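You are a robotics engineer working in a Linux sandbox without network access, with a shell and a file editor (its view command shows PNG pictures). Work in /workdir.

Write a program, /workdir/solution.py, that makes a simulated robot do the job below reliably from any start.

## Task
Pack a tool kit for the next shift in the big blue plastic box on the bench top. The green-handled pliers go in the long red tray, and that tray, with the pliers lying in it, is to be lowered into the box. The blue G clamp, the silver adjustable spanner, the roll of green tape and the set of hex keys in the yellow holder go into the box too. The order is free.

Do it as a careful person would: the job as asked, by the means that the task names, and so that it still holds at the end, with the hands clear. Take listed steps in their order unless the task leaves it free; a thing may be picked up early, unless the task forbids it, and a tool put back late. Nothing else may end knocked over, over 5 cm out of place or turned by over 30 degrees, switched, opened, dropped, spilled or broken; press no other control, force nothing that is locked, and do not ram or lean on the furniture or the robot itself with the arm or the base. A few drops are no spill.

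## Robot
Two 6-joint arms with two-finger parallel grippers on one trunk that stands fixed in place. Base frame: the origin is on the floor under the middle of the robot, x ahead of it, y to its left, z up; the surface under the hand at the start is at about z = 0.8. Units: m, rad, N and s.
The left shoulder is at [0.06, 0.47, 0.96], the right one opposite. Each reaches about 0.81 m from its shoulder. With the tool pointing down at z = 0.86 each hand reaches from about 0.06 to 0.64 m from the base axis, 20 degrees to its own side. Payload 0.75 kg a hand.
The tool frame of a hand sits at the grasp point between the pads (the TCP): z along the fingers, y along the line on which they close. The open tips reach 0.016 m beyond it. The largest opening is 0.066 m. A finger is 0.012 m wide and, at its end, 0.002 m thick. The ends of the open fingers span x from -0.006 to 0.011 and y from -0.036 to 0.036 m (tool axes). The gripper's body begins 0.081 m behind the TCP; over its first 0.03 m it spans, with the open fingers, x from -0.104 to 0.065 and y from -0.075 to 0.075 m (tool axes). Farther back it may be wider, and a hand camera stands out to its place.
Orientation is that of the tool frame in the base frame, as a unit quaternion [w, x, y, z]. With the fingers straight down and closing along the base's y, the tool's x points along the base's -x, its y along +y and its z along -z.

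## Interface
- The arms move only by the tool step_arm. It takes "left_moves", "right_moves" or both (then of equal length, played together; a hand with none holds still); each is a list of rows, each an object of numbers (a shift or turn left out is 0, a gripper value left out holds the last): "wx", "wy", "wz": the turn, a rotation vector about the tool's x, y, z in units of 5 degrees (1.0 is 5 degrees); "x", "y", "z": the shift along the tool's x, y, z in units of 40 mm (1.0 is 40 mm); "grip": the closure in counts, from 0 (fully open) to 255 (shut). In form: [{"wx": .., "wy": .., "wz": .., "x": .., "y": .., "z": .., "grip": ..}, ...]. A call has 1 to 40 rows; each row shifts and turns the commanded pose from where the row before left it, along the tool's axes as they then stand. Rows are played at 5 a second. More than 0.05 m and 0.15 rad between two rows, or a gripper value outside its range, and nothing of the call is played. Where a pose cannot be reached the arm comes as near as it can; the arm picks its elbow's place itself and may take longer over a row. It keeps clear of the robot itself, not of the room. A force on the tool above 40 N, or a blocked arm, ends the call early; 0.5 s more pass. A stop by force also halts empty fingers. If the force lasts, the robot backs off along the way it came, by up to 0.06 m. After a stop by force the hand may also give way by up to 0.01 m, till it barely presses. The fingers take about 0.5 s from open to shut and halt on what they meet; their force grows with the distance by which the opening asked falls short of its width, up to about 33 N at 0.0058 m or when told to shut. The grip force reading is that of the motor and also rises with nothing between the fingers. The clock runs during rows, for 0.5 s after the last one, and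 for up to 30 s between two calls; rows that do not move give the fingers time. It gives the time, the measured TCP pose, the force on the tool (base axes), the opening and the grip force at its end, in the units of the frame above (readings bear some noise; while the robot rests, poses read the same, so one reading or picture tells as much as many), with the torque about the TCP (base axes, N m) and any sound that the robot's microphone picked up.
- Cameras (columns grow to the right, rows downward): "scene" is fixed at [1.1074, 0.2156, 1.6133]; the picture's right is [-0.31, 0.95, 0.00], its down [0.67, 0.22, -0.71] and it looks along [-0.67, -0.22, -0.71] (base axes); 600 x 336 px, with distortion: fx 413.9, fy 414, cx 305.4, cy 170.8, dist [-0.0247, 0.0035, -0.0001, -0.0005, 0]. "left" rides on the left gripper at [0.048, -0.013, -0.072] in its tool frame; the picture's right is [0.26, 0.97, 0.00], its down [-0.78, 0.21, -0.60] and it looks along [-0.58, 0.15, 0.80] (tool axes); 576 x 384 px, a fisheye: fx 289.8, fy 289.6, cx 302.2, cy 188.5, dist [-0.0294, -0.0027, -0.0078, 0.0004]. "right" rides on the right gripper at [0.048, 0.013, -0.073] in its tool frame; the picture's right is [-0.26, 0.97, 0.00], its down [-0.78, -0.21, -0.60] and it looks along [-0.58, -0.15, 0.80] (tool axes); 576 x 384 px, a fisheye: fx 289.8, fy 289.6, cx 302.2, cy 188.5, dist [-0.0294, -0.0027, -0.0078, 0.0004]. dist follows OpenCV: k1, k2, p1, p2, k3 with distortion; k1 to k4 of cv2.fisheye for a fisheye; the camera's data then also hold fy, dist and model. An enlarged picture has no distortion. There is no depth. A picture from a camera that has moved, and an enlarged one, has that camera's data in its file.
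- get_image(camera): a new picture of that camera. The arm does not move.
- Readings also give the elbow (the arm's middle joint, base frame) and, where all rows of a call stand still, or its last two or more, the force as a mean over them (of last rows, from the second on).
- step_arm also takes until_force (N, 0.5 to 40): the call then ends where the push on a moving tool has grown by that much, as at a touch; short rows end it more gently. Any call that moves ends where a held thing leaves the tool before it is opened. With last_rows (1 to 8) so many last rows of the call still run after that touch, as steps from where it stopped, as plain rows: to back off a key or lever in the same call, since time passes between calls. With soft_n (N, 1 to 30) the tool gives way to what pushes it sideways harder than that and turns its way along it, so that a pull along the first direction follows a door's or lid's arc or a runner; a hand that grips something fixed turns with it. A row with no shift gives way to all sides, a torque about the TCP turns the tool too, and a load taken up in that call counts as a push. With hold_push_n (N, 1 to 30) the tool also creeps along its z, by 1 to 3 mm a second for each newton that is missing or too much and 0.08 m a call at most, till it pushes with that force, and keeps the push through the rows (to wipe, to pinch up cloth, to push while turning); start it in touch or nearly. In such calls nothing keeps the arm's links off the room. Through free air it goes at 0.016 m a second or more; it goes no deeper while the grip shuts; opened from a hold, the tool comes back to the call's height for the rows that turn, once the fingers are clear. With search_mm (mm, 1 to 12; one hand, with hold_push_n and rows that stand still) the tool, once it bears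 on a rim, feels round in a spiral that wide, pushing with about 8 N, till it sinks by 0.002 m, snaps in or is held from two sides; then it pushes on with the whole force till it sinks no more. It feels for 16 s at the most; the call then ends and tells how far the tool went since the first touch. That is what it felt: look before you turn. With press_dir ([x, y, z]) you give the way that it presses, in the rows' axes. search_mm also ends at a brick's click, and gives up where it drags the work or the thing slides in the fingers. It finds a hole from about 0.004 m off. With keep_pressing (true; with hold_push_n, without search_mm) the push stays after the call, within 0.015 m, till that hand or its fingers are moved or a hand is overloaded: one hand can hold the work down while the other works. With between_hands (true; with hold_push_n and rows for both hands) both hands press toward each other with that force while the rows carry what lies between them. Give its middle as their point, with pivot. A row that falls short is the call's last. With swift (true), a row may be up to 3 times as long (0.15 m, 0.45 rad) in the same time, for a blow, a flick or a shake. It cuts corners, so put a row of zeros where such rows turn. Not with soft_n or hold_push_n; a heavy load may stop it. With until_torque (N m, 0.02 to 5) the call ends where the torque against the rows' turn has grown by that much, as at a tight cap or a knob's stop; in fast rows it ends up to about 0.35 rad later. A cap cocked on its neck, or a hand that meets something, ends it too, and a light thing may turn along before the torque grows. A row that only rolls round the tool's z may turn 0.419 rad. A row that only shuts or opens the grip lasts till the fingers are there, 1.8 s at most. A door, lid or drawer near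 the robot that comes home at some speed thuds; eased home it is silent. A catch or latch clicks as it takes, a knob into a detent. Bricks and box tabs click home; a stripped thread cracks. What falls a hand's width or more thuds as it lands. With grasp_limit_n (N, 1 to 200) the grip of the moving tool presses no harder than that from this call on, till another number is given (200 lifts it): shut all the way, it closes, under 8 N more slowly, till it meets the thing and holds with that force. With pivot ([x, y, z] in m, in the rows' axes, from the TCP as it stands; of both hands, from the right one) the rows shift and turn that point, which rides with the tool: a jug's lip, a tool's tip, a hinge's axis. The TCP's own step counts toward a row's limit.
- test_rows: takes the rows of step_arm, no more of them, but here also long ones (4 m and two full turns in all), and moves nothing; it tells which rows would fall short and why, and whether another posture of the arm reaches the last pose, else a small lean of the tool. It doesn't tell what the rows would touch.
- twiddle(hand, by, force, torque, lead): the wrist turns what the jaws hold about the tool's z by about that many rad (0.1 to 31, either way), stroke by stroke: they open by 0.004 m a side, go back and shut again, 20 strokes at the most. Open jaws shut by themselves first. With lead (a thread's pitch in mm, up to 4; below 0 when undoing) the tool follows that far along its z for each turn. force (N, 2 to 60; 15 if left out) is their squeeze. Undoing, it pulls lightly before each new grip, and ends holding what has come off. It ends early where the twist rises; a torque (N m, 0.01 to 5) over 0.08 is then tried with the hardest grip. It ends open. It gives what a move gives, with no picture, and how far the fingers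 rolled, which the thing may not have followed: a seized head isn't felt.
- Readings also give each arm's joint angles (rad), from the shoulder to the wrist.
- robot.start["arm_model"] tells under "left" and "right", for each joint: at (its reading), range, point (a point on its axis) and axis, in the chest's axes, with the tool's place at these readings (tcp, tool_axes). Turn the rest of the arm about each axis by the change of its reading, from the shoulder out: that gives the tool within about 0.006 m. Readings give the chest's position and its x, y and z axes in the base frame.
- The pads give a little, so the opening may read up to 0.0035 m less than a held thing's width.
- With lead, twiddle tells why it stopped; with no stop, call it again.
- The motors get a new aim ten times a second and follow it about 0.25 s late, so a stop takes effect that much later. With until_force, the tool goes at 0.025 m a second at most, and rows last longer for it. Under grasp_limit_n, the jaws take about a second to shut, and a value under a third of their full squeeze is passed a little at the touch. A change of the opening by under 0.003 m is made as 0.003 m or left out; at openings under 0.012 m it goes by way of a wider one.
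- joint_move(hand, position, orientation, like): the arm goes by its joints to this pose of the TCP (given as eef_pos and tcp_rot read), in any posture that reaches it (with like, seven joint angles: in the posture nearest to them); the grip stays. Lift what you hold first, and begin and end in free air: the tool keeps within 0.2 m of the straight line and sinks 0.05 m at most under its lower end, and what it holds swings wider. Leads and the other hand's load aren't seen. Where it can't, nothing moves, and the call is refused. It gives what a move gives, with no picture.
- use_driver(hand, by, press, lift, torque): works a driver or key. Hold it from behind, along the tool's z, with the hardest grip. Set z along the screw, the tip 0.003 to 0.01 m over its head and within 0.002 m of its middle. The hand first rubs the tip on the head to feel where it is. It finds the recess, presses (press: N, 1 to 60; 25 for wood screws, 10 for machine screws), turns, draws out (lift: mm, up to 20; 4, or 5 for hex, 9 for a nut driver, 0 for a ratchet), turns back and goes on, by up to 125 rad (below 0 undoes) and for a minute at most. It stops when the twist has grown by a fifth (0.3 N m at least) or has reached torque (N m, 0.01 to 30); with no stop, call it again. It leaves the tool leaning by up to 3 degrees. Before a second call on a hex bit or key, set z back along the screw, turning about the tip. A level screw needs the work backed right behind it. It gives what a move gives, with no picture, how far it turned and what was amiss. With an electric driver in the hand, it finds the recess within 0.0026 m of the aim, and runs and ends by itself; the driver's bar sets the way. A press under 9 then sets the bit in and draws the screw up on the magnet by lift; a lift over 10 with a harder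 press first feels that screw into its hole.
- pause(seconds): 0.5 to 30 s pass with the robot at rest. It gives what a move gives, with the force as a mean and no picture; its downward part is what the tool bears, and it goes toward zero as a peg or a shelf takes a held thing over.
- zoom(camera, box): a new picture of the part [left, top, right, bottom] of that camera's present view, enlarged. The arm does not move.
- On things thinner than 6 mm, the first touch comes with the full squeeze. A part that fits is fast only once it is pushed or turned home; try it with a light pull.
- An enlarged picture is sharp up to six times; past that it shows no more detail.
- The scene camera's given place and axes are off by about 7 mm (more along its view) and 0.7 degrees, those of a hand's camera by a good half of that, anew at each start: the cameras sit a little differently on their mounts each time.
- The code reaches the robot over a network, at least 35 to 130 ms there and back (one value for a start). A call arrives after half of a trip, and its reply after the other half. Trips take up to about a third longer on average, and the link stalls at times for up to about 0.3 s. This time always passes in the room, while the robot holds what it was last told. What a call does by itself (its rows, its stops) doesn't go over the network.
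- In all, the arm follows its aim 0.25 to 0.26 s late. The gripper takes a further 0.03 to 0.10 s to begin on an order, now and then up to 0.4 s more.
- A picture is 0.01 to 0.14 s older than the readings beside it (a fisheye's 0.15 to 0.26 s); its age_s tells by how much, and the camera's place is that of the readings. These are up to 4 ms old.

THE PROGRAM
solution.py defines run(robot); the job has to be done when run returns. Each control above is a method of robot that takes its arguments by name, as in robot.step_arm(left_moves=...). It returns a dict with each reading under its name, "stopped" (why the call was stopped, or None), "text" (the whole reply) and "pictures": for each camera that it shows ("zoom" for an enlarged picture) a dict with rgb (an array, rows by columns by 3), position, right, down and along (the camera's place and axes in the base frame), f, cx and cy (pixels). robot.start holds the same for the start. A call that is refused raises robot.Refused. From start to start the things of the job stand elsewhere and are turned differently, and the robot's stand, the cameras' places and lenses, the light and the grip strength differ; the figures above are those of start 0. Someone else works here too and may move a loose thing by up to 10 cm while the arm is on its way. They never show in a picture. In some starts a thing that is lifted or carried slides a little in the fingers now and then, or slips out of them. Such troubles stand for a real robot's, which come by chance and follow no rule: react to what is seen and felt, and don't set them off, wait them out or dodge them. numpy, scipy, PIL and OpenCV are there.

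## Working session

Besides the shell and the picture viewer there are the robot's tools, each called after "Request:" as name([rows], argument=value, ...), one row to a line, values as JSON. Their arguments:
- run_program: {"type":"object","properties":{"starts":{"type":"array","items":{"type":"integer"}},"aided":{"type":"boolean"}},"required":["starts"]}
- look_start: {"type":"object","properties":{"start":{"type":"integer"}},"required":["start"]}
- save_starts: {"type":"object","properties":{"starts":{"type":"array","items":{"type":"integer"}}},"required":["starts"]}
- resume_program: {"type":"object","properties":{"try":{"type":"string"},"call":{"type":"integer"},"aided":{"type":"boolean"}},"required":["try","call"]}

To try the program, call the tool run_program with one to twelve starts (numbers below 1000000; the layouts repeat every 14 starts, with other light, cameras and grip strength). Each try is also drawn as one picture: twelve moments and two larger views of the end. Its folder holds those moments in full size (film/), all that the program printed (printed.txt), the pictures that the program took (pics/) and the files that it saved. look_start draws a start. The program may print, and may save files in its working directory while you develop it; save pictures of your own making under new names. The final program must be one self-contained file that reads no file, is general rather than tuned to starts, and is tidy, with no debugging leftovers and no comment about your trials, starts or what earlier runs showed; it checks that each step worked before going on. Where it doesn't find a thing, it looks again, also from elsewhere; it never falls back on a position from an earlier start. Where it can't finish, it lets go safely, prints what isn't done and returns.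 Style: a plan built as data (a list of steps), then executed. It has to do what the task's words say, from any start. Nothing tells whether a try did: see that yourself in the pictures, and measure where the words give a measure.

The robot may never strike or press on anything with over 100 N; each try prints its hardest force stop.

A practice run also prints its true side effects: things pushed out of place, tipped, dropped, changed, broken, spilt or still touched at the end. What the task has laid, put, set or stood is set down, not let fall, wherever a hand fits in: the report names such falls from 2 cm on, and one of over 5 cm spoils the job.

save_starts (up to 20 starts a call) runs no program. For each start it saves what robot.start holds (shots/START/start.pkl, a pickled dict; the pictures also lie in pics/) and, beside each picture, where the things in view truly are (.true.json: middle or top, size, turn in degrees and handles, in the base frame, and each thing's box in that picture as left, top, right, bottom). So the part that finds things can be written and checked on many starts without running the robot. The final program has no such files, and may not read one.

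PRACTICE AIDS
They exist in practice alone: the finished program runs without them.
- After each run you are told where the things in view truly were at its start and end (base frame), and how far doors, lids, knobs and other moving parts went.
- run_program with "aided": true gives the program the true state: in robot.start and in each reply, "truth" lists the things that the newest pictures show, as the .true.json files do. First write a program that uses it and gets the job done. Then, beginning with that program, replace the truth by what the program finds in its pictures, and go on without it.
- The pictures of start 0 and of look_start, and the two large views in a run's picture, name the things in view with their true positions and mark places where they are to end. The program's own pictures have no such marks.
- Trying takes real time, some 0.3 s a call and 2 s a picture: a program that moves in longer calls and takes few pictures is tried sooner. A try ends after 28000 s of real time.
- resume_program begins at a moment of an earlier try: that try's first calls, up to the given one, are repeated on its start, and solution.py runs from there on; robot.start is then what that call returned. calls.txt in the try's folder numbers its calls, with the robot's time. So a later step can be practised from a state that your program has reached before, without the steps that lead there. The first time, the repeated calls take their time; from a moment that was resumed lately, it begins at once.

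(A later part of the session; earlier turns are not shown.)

```bash
cd /workdir/dev; cat p2.py
```

```text
# ---------------------------------------------------------------- the map

LEVEL = spread(60, 60, 0.6, 0.3, 0.3, 40)       # a thing that lies flat, but anywhere
ASKEW = spread(60, 60, 12, 10, 10, 40)          # one that may lie on another
JUST_LAID = spread(6, 6, 1.5, 1.5, 1.5, 4)
PLAY = spread(3, 3, 3, 2, 2, 2)                 # by which an arm's error may jump
CERTAIN, SURE, LIKELY = 0.88, 0.7, 0.5          # scores of a match


@dataclass(eq=False)
class Shot:
    """A view, with the sensor that took it and where that was said to be."""
    view: View
    sensor: str
    anchor: np.ndarray      # the scene camera's stated pose, or the hand's reading
    mount: np.ndarray       # the camera in the anchor's frame


class Map:
    """Kalman filter over the poses of the things and the errors of the scene camera and the arms."""

    def __init__(self):
        names = ["scene", *SIDES, *SHAPES]
        self.slots = {name: np.arange(6 * k, 6 * k + 6) for k, name in enumerate(names)}
        self.poses = {name: np.eye(4) for name in names}
        self.shapes = {}                        # of the things whose place is known
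        self.covariance = np.zeros((6 * len(names),) * 2)
        self.loosen("scene", spread(9, 9, 9, 0.7, 0.7, 0.7))
        for side in SIDES:
            self.loosen(side, spread(4, 4, 4, 2.5, 2.5, 2.5))

    def loosen(self, name, covariance):
        self.covariance[np.ix_(self.slots[name], self.slots[name])] += covariance

    def put(self, name, shape, pose, covariance):
        self.covariance[self.slots[name]] = self.covariance[:, self.slots[name]] = 0
        self.shapes[name], self.poses[name] = shape, pose
        self.loosen(name, covariance)

    def forget(self, name):
        self.shapes.pop(name, None)

    def camera(self, shot):
        return nudge(shot.anchor, self.poses[shot.sensor]) @ shot.mount

    def within(self, pose, holder):
        """Whether a pose lies inside the walls of the box or the tray."""
        if holder not in self.shapes:
            return False
        shape, at = self.shapes[holder], (inv(self.poses[holder]) @ pose)[:3, 3]
        return shape.inset(at) > 0 and at[2] < shape.height

    def fits(self, shape, pose, holder, proud=0.007):
        """Whether a shape at this pose is in the box or the tray, standing no more than so proud of its rim."""
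        corners, walls = apply(inv(self.poses[holder]) @ pose, shape.corners), self.shapes[holder]
        return walls.inset(corners).min() > -0.005 and corners[:, 2].max() < walls.height + proud

    def seated(self, name, holder):
        return {name, holder} <= self.shapes.keys() and self.fits(self.shapes[name], self.poses[name], holder)

    def contents(self, holder):
        """The things that lie in a thing."""
        if holder not in self.shapes or not self.shapes[holder].hollow:
            return []
        return [name for name in self.shapes if name not in (holder, "box") and self.within(self.poses[name], holder)]

    def level(self, name, pose):
        """The height of what the named thing would lie on there."""
        for holder in ("tray", "box"):
            if name not in (holder, "box") and self.within(pose, holder):
                return self.poses[holder][2, 3] + self.shapes[holder].hollow[2]
        return BENCH

    def hidden(self, shot, name):
        """A test for points, in the camera's frame, that walls or other things in the box hide from it."""
        camera, view = self.camera(shot), shot.view
        walls = [(self.shapes[holder], inv(self.poses[holder]) @ camera)
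                 for holder in ("box", "tray") if holder in self.shapes and name not in (holder, "box")]
        if not walls:
            return None
        mask = np.zeros_like(view.blind)
        for other in set(self.contents("box")) - {name, "tray"}:
            mask += view.silhouette(self.shapes[other].parts, inv(camera) @ self.poses[other])
        return lambda points: np.any([sample(mask, view.pixels(points), 0) > 0.5] + [
            shape.hides(apply(pose, points), pose[:3, 3]) for shape, pose in walls], 0)

    def sensitivity(self, shot, name):
        """How the thing's pose in the picture changes with each state of the filter."""
        pose = self.poses[name]
        lever = pose[:3, 3] - shot.anchor[:3, 3]
        back = np.kron(np.eye(2), pose[:3, :3].T)
        carry = np.eye(6)
        carry[:3, 3:] = np.cross(np.eye(3), lever).T
        jacobian = np.zeros((6, len(self.covariance)))
        jacobian[:, self.slots[name]], jacobian[:, self.slots[shot.sensor]] = back, -back @ carry
        return jacobian

    def absorb(self, shot, name, match, gate=30):
        """Take in a match, unless it contradicts the map."""
        eye = inv(match.pose)[:3, 3]
        vague = self.shapes[name].vague
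        noise = 2 * match.noise + spread(0.6, 0.6, 0.6, 0.6, 0.6, 0.4) * vague ** 2
        noise[:3, :3] += np.outer(eye, eye) * min(0.007 * vague, 0.006 / norm(eye)) ** 2
        before, change = dict(self.poses), np.zeros(len(self.covariance))
        for _ in range(3):
            jacobian = self.sensitivity(shot, name)
            miss = untwist(inv(self.poses[name]) @ self.camera(shot) @ match.pose) + match.offset + jacobian @ change
            weight = inv(jacobian @ self.covariance @ jacobian.T + noise)
            gain = self.covariance @ jacobian.T @ weight
            change = gain @ miss
            self.poses = {key: nudge(pose, twist(change[self.slots[key]])) for key, pose in before.items()}
        if miss @ weight @ miss > gate:
            self.poses = before
            return False
        self.covariance -= gain @ jacobian @ self.covariance
        self.covariance = (self.covariance + self.covariance.T) / 2
        return True

    def adopt(self, shot, name, shape, match):
        """Take in a match as a fresh sighting, wherever the thing was thought to be."""
        pose = self.camera(shot) @ match.pose
        yaw, before, contents = yaw_of(pose), self.poses[name], self.contents(name)
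        if shape.period:
            yaw = yaw_of(before) + wrap(yaw - yaw_of(before), shape.period)
        lying = flat(*pose[:2, 3], yaw, self.level(name, pose))
        for covariance, gate in ((LEVEL, 30), (ASKEW, np.inf)):
            self.put(name, shape, lying, covariance)
            if self.absorb(shot, name, match, gate):
                break
        for other in contents:
            self.put(other, self.shapes[other], self.poses[name] @ inv(before) @ self.poses[other], JUST_LAID)

    def track(self, shot, name):
        """Match a thing near where it is thought to be; gives the match and whether it was taken in."""
        shape, pose = self.shapes[name], inv(self.camera(shot)) @ self.poses[name]
        jacobian = self.sensitivity(shot, name)
        covariance = jacobian @ self.covariance @ jacobian.T + spread(2, 2, 2, 1, 1, 1)
        doubt = np.sqrt(np.diag(covariance))
        reach = 2.5 * (doubt[:3].max() + doubt[3:].max() * shape.radius) * shot.view.f / norm(pose[:3, 3])
        hidden = self.hidden(shot, name)
        match = fit(shot.view, shape.colour, shape.contour, pose, covariance, reach, hidden)
        for x, y in ((0, 0), (0.008, 0), (-0.008, 0), (0, 0.006), (0, -0.006)):
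            if shape.vague > 1 and match.in_view > 0.15 and match.support < 0.8:
                other = fit(shot.view, shape.colour, shape.contour, pose @ shift(x, y), covariance, 11, hidden)
                match = max(match, other, key=lambda item: item.support)
        taken = match.support > SURE and match.in_view > 0.12 and self.absorb(shot, name, match)
        if not taken and match.support > CERTAIN and match.in_view > 0.3 and shot.sensor in SIDES:
            self.loosen(shot.sensor, PLAY)
            taken = self.absorb(shot, name, match)
        return match, taken

    def seek(self, shot, name, area):
        """The shapes and matches by which a thing may show in an area, the best first."""
        camera, hidden, found = self.camera(shot), self.hidden(shot, name), []
        for shape in SHAPES[name]:
            for pose in candidates(shot.view, camera, shape, BENCH, area, hidden):
                pose[2, 3] = self.level(name, pose)
                match = fit(shot.view, shape.colour, shape.contour, inv(camera) @ pose,
                            spread(20, 20, 8, 2, 2, 9), 11, hidden)
                found.append((shape, match))
                if match.score > CERTAIN:
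                    return found[-1:]
        return sorted(found, key=lambda item: -item[1].score)


def around(pose, reach):
    return tuple((centre - reach, centre + reach) for centre in pose[:2, 3])


# ---------------------------------------------------------------- the arms

UPRIGHT = np.diag([-1.0, 1, -1, 1])         # between the tool frame and the hand frame
UPPER_ARM, FOREARM, WRIST = 0.306, 0.300, 0.200
EASY_REACH, REACH = 0.560, 0.588            # from the shoulder to the wrist
GIVE = np.array([3.8, 6.8, 3.8, 10, 10, 30]) * 1e-3     # of the joints, rad per N m
IDLE = np.array([0, 0.8, -0.25, 0, 0, 0])               # their torques in free air, friction aside
ROW_KEYS, ROW_UNITS = ("x", "y", "z", "wx", "wy", "wz"), np.repeat([0.04, 5 * DEG], 3)
CRUISE = BENCH + 0.178                      # height of the TCP on its way
TOUCH = 3.0                                 # upward force on the hand that tells of a touch, N


class Trouble(Exception):
    """A step did not go as planned."""


class Link:
    """The robot, with its latest readings."""

    def __init__(self, robot):
        self.robot, self.readings = robot, robot.start

    def call(self, control, **arguments):
        try:
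            reply = getattr(self.robot, control)(**arguments)
        except self.robot.Refused as refusal:
            raise Trouble(f"{control} was refused: {refusal}") from refusal
        if "left_eef_pos" in reply:
            self.readings = reply
        return reply


class Arm:
    """One arm, moved by the true poses of its hand."""

    def __init__(self, side, link, chart):
        self.side, self.link, self.chart = side, link, chart
        self.load = None                    # the Load that it carries
        start = link.readings
        chest = frame(np.transpose(start["chest axes"]), start["chest position"])
        self.shoulder = apply(chest, start["arm_model"][side]["point"][1])
        self.sign = 1 if side == "left" else -1
        self.home = flat(self.shoulder[0] + 0.22, self.shoulder[1] - 0.07 * self.sign, 0, BENCH + 0.27)
        self.mount = inv(self.reading) @ View(start["pictures"][side]).stated
        self.mount[:3, 3] = (-0.048, -0.0128 * self.sign, 0.0725)

    @property
    def reading(self):
        w, *xyz = self.read("tcp_rot")
        return frame(Rotation.from_quat([*xyz, w]).as_matrix(), self.read("eef_pos")) @ UPRIGHT

    @property
    def pose(self):
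        return nudge(self.reading, self.chart.poses[self.side])

    def read(self, name):
        return self.link.readings[f"{self.side}_{name}"]

    def parts(self):
        """The hand and the forearm as convex parts in the base frame."""
        ends = np.array([self.read("elbow"), apply(self.pose, (0, 0, WRIST))])
        hand = [apply(self.pose, part) for part in HAND_BLOCKS + finger_blocks(self.read("width"))]
        return hand + tube([(*end, 0.045, 0.045) for end in ends])

    def as_read(self, poses):
        """The readings at which the hand truly has these poses."""
        error, poses = self.chart.poses[self.side], np.array(poses)
        poses[..., :3, :3] = error[:3, :3].T @ poses[..., :3, :3]
        poses[..., :3, 3] -= error[:3, 3]
        return poses

    def span(self, readings):
        """From the shoulder to the wrist."""
        return readings[..., :3, 3] + WRIST * readings[..., :3, 2] - self.shoulder

    def joints(self, readings):
        """Heading, rise of the upper arm, bend of the elbow, and the wrist's roll, pitch and turn."""
        span = self.span(readings)
        length = norm(span, axis=-1)
        bend = np.arccos(np.clip((length ** 2 - UPPER_ARM ** 2 - FOREARM ** 2) / (2 * UPPER_ARM * FOREARM), -1, 1))
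        rise = np.arcsin(span[..., 2] / length) + np.arctan2(np.sin(bend), UPPER_ARM / FOREARM + np.cos(bend))
        heading = np.arctan2(span[..., 1], span[..., 0])
        x, y, z = np.moveaxis(readings[..., :3, :3], (-2, -1), (0, 1))
        x, y = np.cos(heading) * x + np.sin(heading) * y, np.cos(heading) * y - np.sin(heading) * x
        x, z = np.cos(rise - bend) * x + np.sin(rise - bend) * z, np.cos(rise - bend) * z - np.sin(rise - bend) * x
        wrist = np.arctan2(-y[2], z[2]), np.arcsin(np.clip(x[2], -1, 1)), np.arctan2(-x[1], x[0])
        return np.stack([heading, rise, bend, *wrist], -1)

    def reading_at(self, joints):
        heading, rise, bend = joints[:3]
        upper_arm = frame(turn([0, 0, heading]) @ turn([0, -rise, 0]), self.shoulder) @ shift(x=UPPER_ARM)
        forearm = frame(turn([0, bend, 0])) @ shift(x=FOREARM)
        return upper_arm @ forearm @ frame(Rotation.from_euler("XYZ", joints[3:]).as_matrix()) @ shift(z=-WRIST)

    def torques(self, reading, force, moment):
        """What the joints bear for a force and a moment at the wrist."""
        joints = self.joints(reading)
        moved = np.array([self.reading_at(joints + step) for step in 1e-5 * np.eye(6)])
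        turns = Rotation.from_matrix(moved[:, :3, :3] @ reading[:3, :3].T).as_rotvec()
        return -((self.span(moved) - self.span(reading)) @ force + turns @ moment) / 1e-5

    @property
    def effort(self):
        force = self.link.readings.get(f"{self.side}_mean force", self.read("contact_force"))
        return self.torques(self.reading, force, self.read("wrist_torque"))

    def friction(self, reading):
        """The torque that each joint needs to move; the shoulder's grows with the arm's overhang."""
        return np.array([0.25, 0.8 + 4.5 * norm(self.span(reading)[:2]), 1.85, 0.1, 0.35, 0.03])

    def burden(self, way):
        """The downward force on the hand, once it has moved up (way 1) or down (way -1)."""
        return (self.effort - IDLE - way * self.friction(self.reading))[1] / norm(self.span(self.reading)[:2])

    def touching(self):
        """Whether the hand, having moved down, bears on something."""
        return self.burden(-1) < -TOUCH * max(1, 0.4 / norm(self.span(self.reading)[:2]))

    def strain(self, poses):
        """How hard these poses are on the arm's reach and its wrist; infinite if out of range."""
        readings = self.as_read(poses)
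        length = norm(self.span(readings), axis=-1)
        *_, roll, pitch, yaw = np.moveaxis(self.joints(readings), -1, 0)
        bent = np.arccos(-np.sin(pitch))
        turned = np.abs(yaw) + 0.5 * np.abs(roll)
        cost = 5 * ramp(length, 0.515, REACH) ** 4 + ramp(turned, 60 * DEG, 140 * DEG) ** 2 + ramp(bent, 1.8, 2.1)
        possible = (0.17 < length) & (length < REACH) & (turned < 140 * DEG) & (0.4 < bent) & (bent < 2.1)
< truncated lines 299-359 >
... covariance):
        """Put the load on the map as lying under the hand; gives its name."""
        load, chart, self.load = self.load, self.chart, None
        lying = self.pose @ inv(load.holds()[1].pose)
        lying[2, 3] = BENCH
        lying = flat(*lying[:2, 3], yaw_of(lying), chart.level(load.hold.name, lying))
        chart.put(load.hold.name, load.hold.shape, lying, covariance)
        for name, (shape, pose) in load.contents.items():
            chart.put(name, shape, lying @ pose, covariance)
        return load.hold.name

    def go(self, goal, pace=0.03):
        """Go to a pose in free air; with the arm stretched, its own friction may stop it on the way."""
        for slower in range(1, 7):
            stopped = self.move(goal, pace / slower)
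            if not stopped:
                return
            if norm(self.span(self.reading)) < EASY_REACH - 0.01:
                break
        raise Trouble(f"the {self.side} arm was stopped: {stopped}")

    def lower(self, goal):
        """Go down to a pose in short steps, until the hand bears on something; gives how much is left."""
        overhang = norm(self.span(self.as_read(goal))[:2])
        for reading in self.line(self.reading, self.as_read(goal), 0.04 * max(overhang, 0.2)):
            self.go(nudge(reading, self.chart.poses[self.side]), 0.01)
            if self.touching():
                break
        return self.pose[2, 3] - goal[2, 3]

    def settle(self, goal, tolerance, tries=4):
        """Correct the hand's pose until it is at the goal."""
        for _ in range(tries):
            miss = untwist(inv(self.pose) @ goal)
            if norm(miss[:3]) < tolerance and norm(miss[3:]) < tolerance / 0.12:
                return
            self.go(goal)

    def feel_floor(self, pose):
        """Go down until the fingertips touch, which they should at this pose, and take that as the hand's height."""
        depth = -0.003
        while not self.touching() and depth < 0.008:
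            depth = max(depth, pose[2, 3] - self.pose[2, 3]) + 0.003
            self.go(shift(z=-depth) @ pose, 0.01)
        self.chart.poses[self.side] = shift(z=pose[2, 3] - self.pose[2, 3]) @ self.chart.poses[self.side]

    def fingers(self, opening):
        self.play([{"grip": float(np.clip(255 * (1 - opening / FULL_OPENING), 0, 255))}, {}])


# ---------------------------------------------------------------- choosing grips and places

def wire(part, step=0.01):
    """Points along the edges of a block."""
    pairs = [(a, a | bit) for a in range(8) for bit in (1, 2, 4) if not a & bit]
    return np.vstack([np.linspace(part[a], part[b], int(norm(part[a] - part[b]) / step) + 2) for a, b in pairs])


BODY = np.vstack([wire(part) for part in HAND_BLOCKS])
PINCH = np.array([-0.003, 0, -0.012])       # where the fingers press, in the hand frame
GAPS = {"box": 0.012, "tray": 0.004}        # by how much the fingers open to let go in there
ROOM = 0.09                                 # from the box, for an upright hand to work beside it


def hand_points(opening):
    return np.vstack([BODY] + [wire(part, 0.006) for part in finger_blocks(opening)])


def crowding(gap, least, wanted):
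    """The cost of a gap: none if it is as wanted, infinite under the least."""
    return np.where(gap < least, np.inf, 3 * (1 - ramp(gap, least, wanted)) ** 2)


@dataclass(eq=False)
class Hold:
    """An arm's hand on a thing."""
    arm: Arm
    name: str
    shape: Shape
    grip: Grip
    pose: np.ndarray        # of the hand in the thing's frame
    cost: float


@dataclass(eq=False)
class Load:
    """A thing that is being carried."""
    hold: Hold              # as it was taken
    pose: np.ndarray        # of the hand in the thing's frame, as last seen
    width: float            # of the fingers when they had shut on it
    origin: np.ndarray      # of the thing where it was taken
    contents: dict          # the shapes, and the poses in its frame, of what lies in it
    weight: float = 0.0

    def holds(self):
        """Two ways to set it down: held level as it hangs, or left to be turned level by the floor."""
        pinch = apply(self.hold.pose, PINCH)
        slide = self.hold.pose @ inv(self.pose)
        level = frame(turn([0, 0, yaw_of(slide)]), apply(slide, pinch)) @ shift(*-pinch)
        droop = np.arccos(min(slide[2, 2], 1))
        headroom = crowding(apply(self.pose, BODY)[:, 2].min(), 0.008, 0.025)
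        return [replace(self.hold, pose=self.pose, cost=1 + headroom),
                replace(self.hold, pose=inv(level) @ self.hold.pose, cost=(droop / (8 * DEG)) ** 2)]


def hand_on(grip, flip, pitch, roll):
    """The hand's pose in a thing's frame, at a grip and with a lean in degrees."""
    rotation = Rotation.from_euler("ZYX", [grip.yaw + flip, pitch * DEG, roll * DEG]).as_matrix()
    tips = block((-0.008, 0.002), (-grip.snug / 2, grip.snug / 2), (-TIP,)) @ rotation.T
    x, y, _ = rotation @ PINCH
    return frame(rotation, (grip.x - x, grip.y - y, grip.tip_height - tips[:, 2].min()))


def clearance_cost(chart, lying, points, name, margin=0.0):
    """The cost of how near points in the frame of a thing, lying at a pose, come to the other things."""
    cost = 0.0
    for other, shape in chart.shapes.items():
        near = apply(inv(chart.poses[other]) @ lying, points)
        near = near[(near[:, 2] < shape.height + 0.04) & (norm(near[:, :2], axis=1) < shape.radius + 0.04)]
        if other != name and len(near):
            gap = shape.distance(near, shape.hollow and chart.within(lying, other))
            cost += crowding(gap - margin, *((0.006, 0.03) if shape.height > 0.05 else (-0.002, 0.012)))
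    return cost


def tray_grips(chart):
    """Pinches of the tray's long walls, the cheapest beside the weight of what lies in it."""
    weight = sum(0.75 * apply(inv(chart.poses["tray"]) @ chart.poses[name], (0.012, 0, 0))[0]
                 for name in chart.contents("tray")[:1])
    return [Grip(x, y, 0, 0.0025, 0.013, 0.003, ((x - weight) / 0.03) ** 2)
            for x in weight + np.arange(-0.04, 0.041, 0.01) for y in (-0.031, 0.031)]


def holds_on(chart, arms, name):
    """The ways in which the arms can take a thing where it lies, the easiest first."""
    lying, holds = chart.poses[name], []
    for grip in tray_grips(chart) if name == "tray" else chart.shapes[name].grips:
        points = hand_points(grip.opening)
        pitches = [p for p in (0, 10, -10, 18, -18, 25, -25, 32, -32, 38, -38, 44, -44) if abs(p) <= grip.pitch]
        rolls = [r for r in (0, 8, -8, 16, -16, 24, -24) if abs(r) <= grip.roll]
        for flip, pitch, roll in itertools.product((0, np.pi), pitches, rolls):
            pose = hand_on(grip, flip, pitch, roll)
            strains = [(arm, arm.strain(shift(z=0.03) @ lying @ pose)) for arm in arms]
            strains = [(arm, strain) for arm, strain in strains if np.isfinite(strain)]
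            if strains:
                cost = grip.cost + (pitch / grip.pitch) ** 2 + abs(roll / 8) ** 3
                cost += crowding(apply(pose, BODY)[:, 2].min(), 0.008, 0.025)
                cost += clearance_cost(chart, lying, apply(pose, points), name)
                holds += [Hold(arm, name, chart.shapes[name], grip, pose, cost + strain)
                          for arm, strain in strains if np.isfinite(cost)]
    return sorted(holds, key=lambda hold: hold.cost)


class Places:
    """Where on the box's floor a thing can be laid with one of its holds, in the box's frame."""

    def __init__(self, chart, holds):
        self.shape = shape = holds[0].shape
        length, width, floor = BOX.hollow
        walls = np.array([length, width, length, width]) / 2
        grid = [np.arange(-(size // 0.024), size // 0.024 + 1) * 0.012 for size in (length, width)]
        x, y, turns = (column.ravel() for column in np.meshgrid(*grid, np.arange(len(HEADINGS))))
        spun = (np.arange(len(HEADINGS)) - turns[:, None]) % len(HEADINGS)
        moved = np.c_[x, y] @ DIRECTIONS.T
        room = (walls - (shape.extents[spun] + moved)[:, ::QUARTER]).min(1)
        x, y, turns, spun, moved, room = (column[room > 0.008] for column in (x, y, turns, spun, moved, room))
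        self.poses = np.array([flat(0, 0, yaw, floor) for yaw in HEADINGS])[turns]
        self.poses[:, 0, 3], self.poses[:, 1, 3] = x, y
        self.outlines = shape.extents[spun] + moved
        self.fingers = self.outlines.copy()
        self.costs, self.holds = np.full(len(x), np.inf), np.full(len(x), None)
        over_rim = shift(z=BOX.height + 0.02) @ chart.poses["box"] @ self.poses
        for hold in holds[:200]:
            points = apply(hold.pose, hand_points(hold.grip.width + 0.02))
            heights = points[:, 2] - max(points[:, 2].min() - 0.02, 0)
            low = extents(points[heights < BOX.height + 0.012])
            gap = (walls - low[spun[:, ::QUARTER]] - moved[:, ::QUARTER]).min(1)
            costs = hold.cost + crowding(gap, 0.008, 0.035)
            better = np.flatnonzero(costs < self.costs)
            costs[better] += hold.arm.strain(over_rim[better] @ hold.pose)
            better = better[costs[better] < self.costs[better]]
            self.costs[better], self.holds[better] = costs[better], hold
            self.fingers[better] = extents(points[heights < 0.03])[spun[better]] + moved[better]
        self.costs += crowding(room, 0.008, 0.03)
        keep = np.isfinite(self.costs)
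        for column in ("poses", "outlines", "fingers", "costs", "holds"):
            setattr(self, column, getattr(self, column)[keep])


def overlap_cost(lower, under, outlines, fingers):
    """The cost of laying a thing, with its outline and the fingers', beside or on a shape with the extents under."""
    opposite = np.roll(under, 2 * QUARTER, -1)
    gap = np.minimum((-outlines - opposite).max(-1), (-fingers - opposite).max(-1) + 0.005)
    return 2 * ramp(-gap, -0.022, 0) ** 2 + lower.cover_cost * (ramp(-gap, -0.005, 0.003) + 20 * np.maximum(-gap, 0))


def arrange(places, there):
    """A place for each thing in turn, such that they cost least together; by taking some out and laying them anew."""
    alone = [options.costs + sum(overlap_cost(*lower, options.outlines, options.fingers) for lower in there)
             for options in places]

    @functools.lru_cache(200)
    def pair(thing, other, place):
        free, fixed = places[thing], places[other]
        if other < thing:
            return overlap_cost(fixed.shape, fixed.outlines[place], free.outlines, free.fingers)
        return overlap_cost(free.shape, free.outlines, fixed.outlines[place], fixed.fingers[place])

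    def costs(thing, layout):
        return alone[thing] + sum(pair(thing, *laid) for laid in layout.items())

    random, found = np.random.default_rng(0), []
    total, layout = np.inf, {}
    for heat in np.tile(np.geomspace(2, 0.05, 60), 3 * len(places) - 2):
        trial = {thing: place for thing, place in layout.items() if random.random() < 0.55}
        for thing in random.permutation([thing for thing in range(len(places)) if thing not in trial]).tolist():
            trial[thing] = np.argmin(costs(thing, trial) - heat * random.gumbel(size=len(alone[thing])))
        cost = sum(costs(thing, {other: trial[other] for other in range(thing)})[trial[thing]] for thing in trial)
        if cost < total + 20 * heat:
            total, layout = cost, trial
            found.append((total, layout))
    return min(found, key=lambda item: item[0])


def place_in_box(chart, holds, later):
    """The hold, and the pose in the box, that leave the best places for the later things."""
    there = [(shape, extents(apply(inv(chart.poses["box"]) @ chart.poses[name], shape.corners)))
             for name, shape in chart.shapes.items() if name in chart.contents("box") and name != holds[0].name]
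    first = Places(chart, holds)
    if not len(first.costs):
        raise Trouble(f"no place in the box can be reached with the {holds[0].name}")
    total, layout = arrange([first] + [places for places in later if len(places.costs)], there)
    place_in_box.total = total
    return first.holds[layout[0]], first.poses[layout[0]]


def place_in_tray(chart, holds):
    """The hold, and the pose in the tray, by which a thing is laid along its middle.

    Where the fingers would not fit between the walls, the thing is set on its rear end with its front raised.
    """
    options = []
    for hold in holds:
        fingers = np.vstack([wire(part, MM) for part in finger_wedges(hold.grip.width + GAPS["tray"])])
        rear = hold.shape.extents[2 * QUARTER] - 0.006
        for tilt in np.arange(0, 14, 0.5) * DEG:
            raised = shift(x=-0.012 - rear, z=TRAY.hollow[2]) @ frame(turn([0, -tilt, 0])) @ shift(x=rear)
            if TRAY.distance(apply(raised @ hold.pose, fingers), from_within=True) > 0.002:
                break
        points = apply(raised @ hold.pose, hand_points(hold.grip.width))
        for yaw in (0, np.pi):
            lying = chart.poses["tray"] @ flat(0, 0, yaw)
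            cost = hold.cost + hold.arm.strain(shift(z=0.06) @ lying @ raised @ hold.pose) + (hold.pose[0, 0] > 0)
            cost += clearance_cost(chart, lying, points[points[:, 2] > 0.04], hold.name)
            options.append((cost, hold, flat(0, 0, yaw) @ raised))
    cost, hold, seat = min(options, key=lambda option: option[0])
    if not np.isfinite(cost):
        raise Trouble(f"the tray cannot be reached with the {hold.name}")
    return hold, seat


def room_beside(chart, name, pose):
    """How far from the box the hand has to work on a thing that lies at this pose."""
    spot = [(grip.x, grip.y, 0) for grip in chart.shapes[name].grips] + [(0, 0, 0)]
    return BOX.distance(apply(inv(chart.poses["box"]) @ pose, spot[:1]))


def place_aside(chart, holds):
    """A hold, and a free pose on the bench close by, where the box is not in the hand's way."""
    name, shape = holds[0].name, holds[0].shape
    rim, _ = walk(hull(shape.corners) * [1, 1, 0], 0.008)
    steps, options = np.arange(-0.12, 0.121, 0.012), []
    for x, y, yaw in itertools.product(steps, steps, np.arange(-2, 3) * 15 * DEG):
        lying = nudge(chart.poses[name], flat(x, y, yaw))
        cost = crowding(room_beside(chart, name, lying), ROOM + 0.005, ROOM + 0.025) + norm([x, y, 0.1 * yaw]) / 0.03
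        if np.isfinite(cost):
            options.append((cost + 2 * clearance_cost(chart, lying, rim, name, 0.008), lying))
    options = [(cost + hold.cost + hold.arm.strain(shift(z=0.03) @ lying @ hold.pose)
                + clearance_cost(chart, lying, apply(hold.pose, hand_points(hold.grip.opening)), name), hold, lying)
               for cost, lying in sorted(options, key=lambda option: option[0])[:15] for hold in holds[:15]]
    cost, hold, lying = min(options, key=lambda option: option[0], default=(np.inf, None, None))
    if not np.isfinite(cost):
        raise Trouble(f"there is no free place near the {name}")
    return hold, lying
```

```bash
cd /workdir/dev; cat p3.py
```

```text
# ---------------------------------------------------------------- looking

def at_height(pose, z):
    return shift(z=z - pose[2, 3]) @ pose


def apart(a, b):
    """How far two poses differ, with a turn counted at 0.1 m from its axis."""
    difference = untwist(inv(a) @ b)
    return norm(difference[:3]) + 0.1 * norm(difference[3:])


class Scout:
    """Moves the hands over the bench, and keeps the map up to date with the cameras."""

    def __init__(self, robot):
        self.link, self.chart = Link(robot), Map()
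        self.arms = [Arm(side, self.link, self.chart) for side in SIDES]
        self.first_pictures = robot.start["pictures"]
        self.scene = View(self.first_pictures["scene"])
        self.whites = {}

    def hover(self, arm, pose, reach=EASY_REACH):
        """The pose at a height where the hand and its load clear the box."""
        height = CRUISE
        if arm.load:
            corners = np.vstack([apply(at_height(hand, 0) @ inv(arm.load.pose), arm.load.hold.shape.corners)
                                 for hand in (arm.pose, pose)])
            height = max(height, BENCH + BOX.height + 0.035 - corners[:, 2].min())
        return arm.drawn_in(at_height(pose, height), reach)

    def rise(self, arm):
        if arm.pose[2, 3] < self.hover(arm, arm.pose)[2, 3] - 0.012:
            arm.go(self.hover(arm, arm.pose), pace=0.015)

    def travel(self, arm, goal):
        """Go up and over to a pose, with the other arm out of the way."""
        for other in self.arms:
            if other is not arm and apart(other.pose, other.home) > 0.05:
                self.rise(other)
                other.go(other.home)
        if apart(arm.pose, goal) > 0.02:
            self.rise(arm)
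            arm.go(goal, pace=0.02 if arm.load else 0.03)

    def go_home(self):
        for arm in self.arms:
            self.travel(arm, arm.home)

    def hand_shot(self, arm, picture=None):
        if picture is None:
            self.link.call("pause", seconds=0.5)
            arm.check_grip()
            picture = self.link.call("get_image", camera=arm.side)["pictures"][arm.side]
        view = View(picture, self.whites.get(arm.side))
        view.cover(finger_blocks(arm.read("width")), inv(arm.mount))
        if arm.load:
            self.measure_load(arm, view)
            view.cover(arm.load.hold.shape.parts, inv(arm.load.pose @ arm.mount))
        return Shot(view, arm.side, arm.reading, arm.mount)

    def measure_load(self, arm, view):
        """Find how the carried thing lies in the hand; it may have slid or swung round the pinch."""
        load, shape, wobble = arm.load, arm.load.hold.shape, arm.load.hold.grip.wobble
        swings = [shift(*PINCH) @ frame(turn([roll * DEG, pitch * DEG, 0])) @ shift(*-PINCH)
                  for roll, pitch in itertools.product((0, wobble, -wobble), (0, 15, -15, 35, -35))]
        best = None
        for hand in [load.hold.pose] + [load.pose @ swing for swing in swings]:
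            match = fit(view, shape.colour, shape.contour, inv(hand @ arm.mount),
                        spread(4, 1.5, 2, wobble, 8, min(wobble, 4)), 22, pivot=hand @ shift(*PINCH))
            slid = apply(inv(arm.mount @ match.pose), PINCH) - apply(load.hold.pose, PINCH)
            match.support *= norm(slid) < 0.025
            if best is None or match.in_view > 0.12 and match.support > best.support + 0.12:
                best = match
            if best.support > 0.8:
                break
        seen = inv(arm.mount @ best.pose)
        if best.support > (LIKELY if apart(seen, load.pose) < 0.025 else SURE):
            load.pose = seen
        return best

    def scene_shot(self, area):
        """An enlarged picture of an area of the bench, or None if the scene camera does not see it."""
        camera = nudge(self.scene.stated, self.chart.poses["scene"])
        pixels = self.scene.pixels(apply(inv(camera), block(*area, (BENCH, BENCH + 0.03))))
        size = self.scene.blind.shape[::-1]
        low, high = np.clip(pixels.min(0), 0, size), np.clip(pixels.max(0), 0, size)
        if (high - low).min() < 20:
            return None
        reply = self.link.call("zoom", camera="scene", box=[int(edge) for edge in (*low, *high)])
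        view = View(reply["pictures"]["zoom"], self.scene.white)
        shot = Shot(view, "scene", view.stated, np.eye(4))
        for arm in self.arms:
            view.cover(arm.parts(), inv(self.chart.camera(shot)))
        return shot

    def nearest_arm(self, point):
        return min(self.arms, key=lambda arm: norm(point[:2] - arm.shoulder[:2]))

    def search(self, name, shots, area, least, ruled_out=()):
        """Put a thing on the map where it shows best in these shots, within reach and by at least this score."""
        best = None
        for shot in filter(None, shots):
            for shape, match in self.chart.seek(shot, name, area):
                point = (self.chart.camera(shot) @ match.pose)[:2, 3]
                if match.score > least and norm(point - self.nearest_arm(point).shoulder[:2]) < 0.8 \
                        and all(norm(point - other) > 0.03 for other in ruled_out):
                    best, least = (shot, name, shape, match), match.score
            if least > CERTAIN:
                break
        if best:
            self.chart.adopt(*best)
        return bool(best)

    def refresh(self, shot, target=None):
        """Bring the map up to date with a shot, seeking the target and what has gone; gives what it showed."""
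        chart, shown = self.chart, set()
        if target in chart.shapes and target != "box":
            chart.loosen(target, spread(4, 4, 0, 0, 0, 3))
        for name in [name for name in SHAPES if shot and name in chart.shapes]:
            match, taken = chart.track(shot, name)
            sought = name == target or match.in_view > 0.6 and match.support < 0.4
            if taken or sought and self.search(name, [shot], around(chart.poses[name], 0.12), SURE):
                shown.add(name)
        return shown

    def overview(self):
        """Check the box, and what lies round it, with the scene camera."""
        return self.refresh(self.scene_shot(around(self.chart.poses["box"], 0.3)), "box")

    def look_over(self, arm, point, bearing=0.0):
        """A shot of a point on the bench by a hand camera above it."""
        way = point[:2] - arm.shoulder[:2]
        above = flat(*arm.shoulder[:2] + way * max(1, 0.28 / norm(way)), np.arctan2(*way[::-1]) + bearing, CRUISE + 0.015)
        self.travel(arm, arm.drawn_in(above @ shift(x=-0.06), EASY_REACH))
        return self.hand_shot(arm)

    def vantages(self):
        """Shots that together cover the work area, from ever more places."""
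        for ys in ((-0.6, -0.1), (0.1, 0.6), (-0.25, 0.25)):
            self.go_home()
            yield self.scene_shot(((0.25, 0.8), ys))
        for arm in self.arms:
            self.go_home()
            yield self.hand_shot(arm)
        for y, x in itertools.product((-0.1, -0.3, -0.5, 0.1, 0.3, 0.5), (0.36, 0.6)):
            yield self.look_over(self.nearest_arm(np.array([x, y])), np.array([x, y]))

    def leads(self, name):
        """The places where a thing may be, one by one, with the thing put on the map at each."""
        if name in self.chart.shapes:
            yield self.chart.poses[name][:2, 3]
        tried = []
        for shot in self.vantages():
            if self.search(name, [shot], WORK_AREA, LIKELY, tried):
                tried.append(self.chart.poses[name][:2, 3])
                yield tried[-1]

    def find(self, name):
        """Look at a thing from above, wherever it now is; gives the things that this look showed."""
        for point in self.leads(name):
            for bearing in (0, 0.6, -0.6):
                shown = self.overview() if name == "box" else set()
                if name not in shown:
                    shown = self.refresh(self.look_over(self.nearest_arm(point), point, bearing), name)
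                if name in shown:
                    return shown
            self.chart.forget(name)
        raise Trouble(f"the {name} cannot be found")

    def inspect(self, names, shown=frozenset()):
        """Make sure where these things are, unless they have just been shown."""
        for name in names:
            if name not in shown:
                shown = shown | self.find(name)

    def survey(self):
        """Calibrate the hand cameras, and put on the map what can be seen from afar."""
        self.search("box", [Shot(self.scene, "scene", self.scene.stated, np.eye(4))], WORK_AREA, LIKELY)
        for arm in self.arms:
            picture = self.first_pictures[arm.side]
            arm.mount = calibrate_mount(View(picture), arm.mount, arm.read("width"))
            self.refresh(self.hand_shot(arm, picture))
        shots = list(itertools.islice(self.vantages(), 5))
        for arm, shot in zip(self.arms, shots[3:]):
            self.whites[arm.side] = shot.view.white
        for name in SHAPES:
            if name in self.chart.shapes or self.search(name, shots, WORK_AREA, LIKELY):
                for shot in filter(None, shots):
                    self.chart.track(shot, name)


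# ---------------------------------------------------------------- handling

class Blocked(Trouble):
    """The load could not be set down there; it is still in the hand."""


class Packer(Scout):
    """Carries out the steps of a plan."""

    def __init__(self, robot, plan):
        super().__init__(robot)
        self.plan, self.made = plan, set()
        self.unproven = []                  # the holds that were tried, but did not last until the thing was let go

    def ready(self, step):
        return step.carrying is None or self.chart.seated(step.carrying, step.thing)

    def done(self, step):
        return step in self.made and self.chart.seated(step.thing, step.holder) and self.ready(step)

    def holds(self, name):
        holds = holds_on(self.chart, self.arms, name)
        if not holds:
            raise Trouble(f"the {name} cannot be reached")
        for hold, tried in itertools.product(holds, self.unproven):
            hold.cost += tried.name == name and apart(hold.pose, tried.pose) < 0.02
        return sorted(holds, key=lambda hold: hold.cost)

    def choose(self, step, holds, later):
        return place_in_box(self.chart, holds, later) if step.holder == "box" else place_in_tray(self.chart, holds)

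    def later_places(self, step):
        """Where in the box the things of the other open steps could go."""
        names = [other.thing for other in self.plan if other is not step and not self.done(other)
                 and other.holder == step.holder and other.thing in self.chart.shapes]
        return [Places(self.chart, holds) for holds in (holds_on(self.chart, self.arms, name) for name in names) if holds]

    def grasp(self, hold):
        """Bring the hand down on a thing, watching it on the way, and shut the fingers on it."""
        arm, name, grip, chart = hold.arm, hold.name, hold.grip, self.chart
        spare = (grip.opening - grip.snug) / 2 * abs(hold.pose[2, 1]) / hold.pose[2, 2]

        def goal():
            """As deep as the wide open fingers may go."""
            return chart.poses[name] @ hold.pose @ shift(z=spare)

        def check(shown):
            points = apply(hold.pose, hand_points(grip.opening))
            if not shown or chart.shapes[name] is not hold.shape or apart(goal(), planned) > 0.025:
                raise Trouble(f"the {name} is no longer where it was")
            if not np.isfinite(clearance_cost(chart, chart.poses[name], points, name, -0.003)):
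                raise Trouble(f"there is no room for the hand at the {name}")

        planned = goal()
        arm.fingers(grip.opening)
        self.travel(arm, self.hover(arm, planned))
        self.overview()
        self.refresh(self.hand_shot(arm))
        check(True)
        arm.settle(self.hover(arm, goal()), 6 * MM, 1)
        if arm.lower(shift(z=0.04) @ goal()) > 0.015:
            raise Trouble(f"something is in the way of the {name}")
        check(name in self.refresh(self.hand_shot(arm), name))
        self.unproven.append(hold)
        arm.settle(shift(z=0.03) @ goal(), 2 * MM, 3)
        if arm.lower(shift(z=0.003) @ goal()) > 0.007:
            raise Trouble(f"the fingers came down on the {name}")
        if grip.snug < grip.opening - 0.003:
            arm.fingers(grip.snug)
        arm.feel_floor(shift(z=-grip.tip_height) @ chart.poses[name] @ hold.pose)
        arm.go(chart.poses[name] @ hold.pose, 0.01)
        arm.settle(chart.poses[name] @ hold.pose, 2 * MM, 2)
        arm.fingers(0)
        width = arm.read("width")
        if not max(grip.width - 0.009, 0.3 * grip.width) < width < grip.width + 0.009:
            arm.fingers(max(grip.opening, width + 0.004))
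            raise Trouble(f"the fingers missed the {name}")
        lying = chart.poses[name]
        contents = {other: (chart.shapes[other], inv(lying) @ chart.poses[other]) for other in chart.contents(name)}
        taken = replace(hold, shape=hold.shape.shut or hold.shape, pose=inv(lying) @ arm.pose)
        arm.load = Load(taken, taken.pose, width, lying, contents)
        for other in (name, *contents):
            chart.forget(other)
        self.made = {step for step in self.made if name not in (step.thing, step.carrying)}

    def pick(self, hold):
        arm = hold.arm
        self.grasp(hold)
        arm.go(shift(z=0.04) @ arm.pose, pace=0.008)
        arm.load.weight = np.clip(arm.burden(1), 0, 7)
        self.hand_shot(arm)

    def lay(self, arm, step, later):
        """Bring the load down until it rests in the step's holder."""
        chart, load, holder = self.chart, arm.load, step.holder
        holds = load.holds()
        hold, seat = self.choose(step, holds, later)
        planned = chart.poses[holder] @ seat

        def goal():
            return chart.poses[holder] @ seat @ load.holds()[holds.index(hold)].pose

        def look(shown=frozenset()):
            shown = shown | self.refresh(self.hand_shot(arm), None if holder in shown else holder)
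            if holder not in shown:
                shown = self.refresh(self.scene_shot(around(planned, 0.25)), holder)
            if holder not in shown or apart(chart.poses[holder] @ seat, planned) > 0.02:
                raise Blocked(f"the {holder} is no longer where it was")

        self.travel(arm, self.hover(arm, goal(), REACH))
        look(self.overview() & {"box"})
        arm.settle(self.hover(arm, goal(), REACH), 5 * MM, 2)
        heights, tolerance, pile = ((0.05,), 4 * MM, 0.025) if holder == "box" else ((0.055, 0.035), 1.3 * MM, 0)
        for height in heights:
            if arm.lower(shift(z=height) @ goal()) > 0.015:
                raise Blocked(f"something is in the way into the {holder}")
            look({"box"})
            arm.settle(shift(z=height) @ goal(), tolerance)
        arm.lower(shift(z=-0.002) @ goal())
        self.hand_shot(arm)
        inside = chart.fits(load.hold.shape, arm.pose @ inv(load.pose), holder, proud=0.035)
        if not inside or arm.pose[2, 3] > goal()[2, 3] + pile + 0.015:
            raise Blocked(f"the {step.thing} did not come down in the {holder}")

    def release(self, arm, gap):
        """Let go of the load and draw the fingers out; gives the things that a look then shows."""
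        rest, opening = arm.pose, arm.read("width") + gap
        height = (rest @ inv(arm.load.pose))[2, 3]
        arm.fingers(opening)
        if arm.read("width") < min(opening, FULL_OPENING) - 0.0015:
            arm.fingers(arm.read("width") - 0.001)          # or they would jam between the tray's walls
        name = arm.unload(JUST_LAID)
        self.unproven.pop()
        laid = self.chart.poses[name]
        for tries_left in (1, 0):
            arm.go(shift(z=0.04) @ rest, pace=0.008)
            shown = self.refresh(self.hand_shot(arm), name)
            came_along = name in shown and self.chart.poses[name][2, 3] > max(height, laid[2, 3]) + 0.024
            if not came_along or not tries_left:
                break
            arm.lower(shift(z=0.006) @ rest)
            arm.fingers(opening + 0.008)
            self.chart.put(name, self.chart.shapes[name], laid, JUST_LAID)
        self.withdraw(arm)
        return shown

    def put(self, arm, lying):
        """Lower the load to a pose below it and leave it there."""
        arm.lower(shift(z=-0.002) @ lying @ arm.load.holds()[1].pose)
        self.release(arm, 0.005)

    def withdraw(self, arm):
        self.rise(arm)
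        if arm.read("width") < FULL_OPENING - 0.004:
            arm.fingers(FULL_OPENING)

    def set_aside(self, name):
        """Move a thing a little way off the box, so that the hand has room there."""
        hold, lying = place_aside(self.chart, self.holds(name))
        self.pick(hold)
        hold.arm.go(shift(z=0.04) @ lying @ hold.pose, pace=0.01)
        self.put(hold.arm, lying)

    def squeeze(self, name):
        """Shut a thing that lies open, where it lies."""
        hold = self.holds(name)[0]
        self.grasp(hold)
        self.inspect([name], self.release(hold.arm, 0.012))
        if self.chart.shapes[name].shut:
            raise Trouble(f"the {name} did not stay shut")

    def perform(self, step):
        """Make a step, and look whether it holds."""
        chart, things = self.chart, [name for name in (step.thing, step.carrying) if name]
        self.inspect(["box", step.holder] + things, {"box"} & chart.shapes.keys())
        if self.done(step):
            return
        if step.holder == "tray" and room_beside(chart, "tray", chart.poses["tray"]) < ROOM:
            self.set_aside("tray")
            self.inspect([step.holder] + things)
        if chart.shapes[step.thing].shut:
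            self.squeeze(step.thing)
        if not self.ready(step):
            raise Trouble(f"the {step.thing} does not hold the {step.carrying}")
        later = self.later_places(step)
        hold, _ = self.choose(step, self.holds(step.thing), later)
        self.pick(hold)
        for tries_left in (2, 1, 0):
            try:
                self.lay(hold.arm, step, later)
                break
            except Blocked:
                if not tries_left:
                    raise
                self.rise(hold.arm)
        self.made.add(step)
        self.inspect(things, self.release(hold.arm, GAPS[step.holder]))
        if not self.done(step):
            raise Trouble(f"the {step.thing} did not stay in the {step.holder}")

    def put_back(self, arm):
        self.travel(arm, self.hover(arm, arm.load.origin @ arm.load.hold.pose))
        self.put(arm, arm.load.origin)

    def put_down(self, arm):
        self.put(arm, at_height(arm.pose @ inv(arm.load.holds()[1].pose), BENCH))

    def recover(self):
        """Leave the hands empty, open and up; a load goes back to where it was taken."""
        for arm in self.arms:
            for way in (self.put_back, self.put_down):
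                with suppress(Trouble):
                    if arm.load:
                        way(arm)
            with suppress(Trouble):
                self.withdraw(arm)

    def review(self):
        """With the hands out of the way, see whether the steps that were made still hold."""
        self.go_home()
        shown = self.overview() if "box" in self.chart.shapes else set()
        self.inspect(["box"] + [step.thing for step in self.plan if step in self.made], shown)


# ---------------------------------------------------------------- the plan

@dataclass(frozen=True)
class Step:
    """Lay a thing in a holder, with another thing lying in it if one is named."""
    thing: str
    holder: str
    carrying: str = None


PLAN = [
    Step("pliers", "tray"),
    Step("tray", "box", carrying="pliers"),
    Step("spanner", "box"),
    Step("clamp", "box"),
    Step("hex keys", "box"),
    Step("tape", "box"),
]
ROUNDS, TRIES = 3, 3        # passes through the plan, and tries of a step in each


def run(robot):
    packer = Packer(robot, PLAN)

    def attempt(action, *arguments):
        try:
            action(*arguments)
        except Trouble as trouble:
            print(f"Trouble: {trouble}.")
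            packer.recover()

    attempt(packer.survey)
    for _ in range(ROUNDS):
        for step in PLAN:
            for _ in range(TRIES):
                if not packer.done(step) and packer.ready(step):
                    attempt(packer.perform, step)
        attempt(packer.review)
        if all(map(packer.done, PLAN)):
            break
    attempt(packer.go_home)
    undone = [f"the {step.thing} into the {step.holder}" for step in PLAN if not packer.done(step)]
    print(f"Not done: {', '.join(undone)}." if undone else "The kit is packed.")
```

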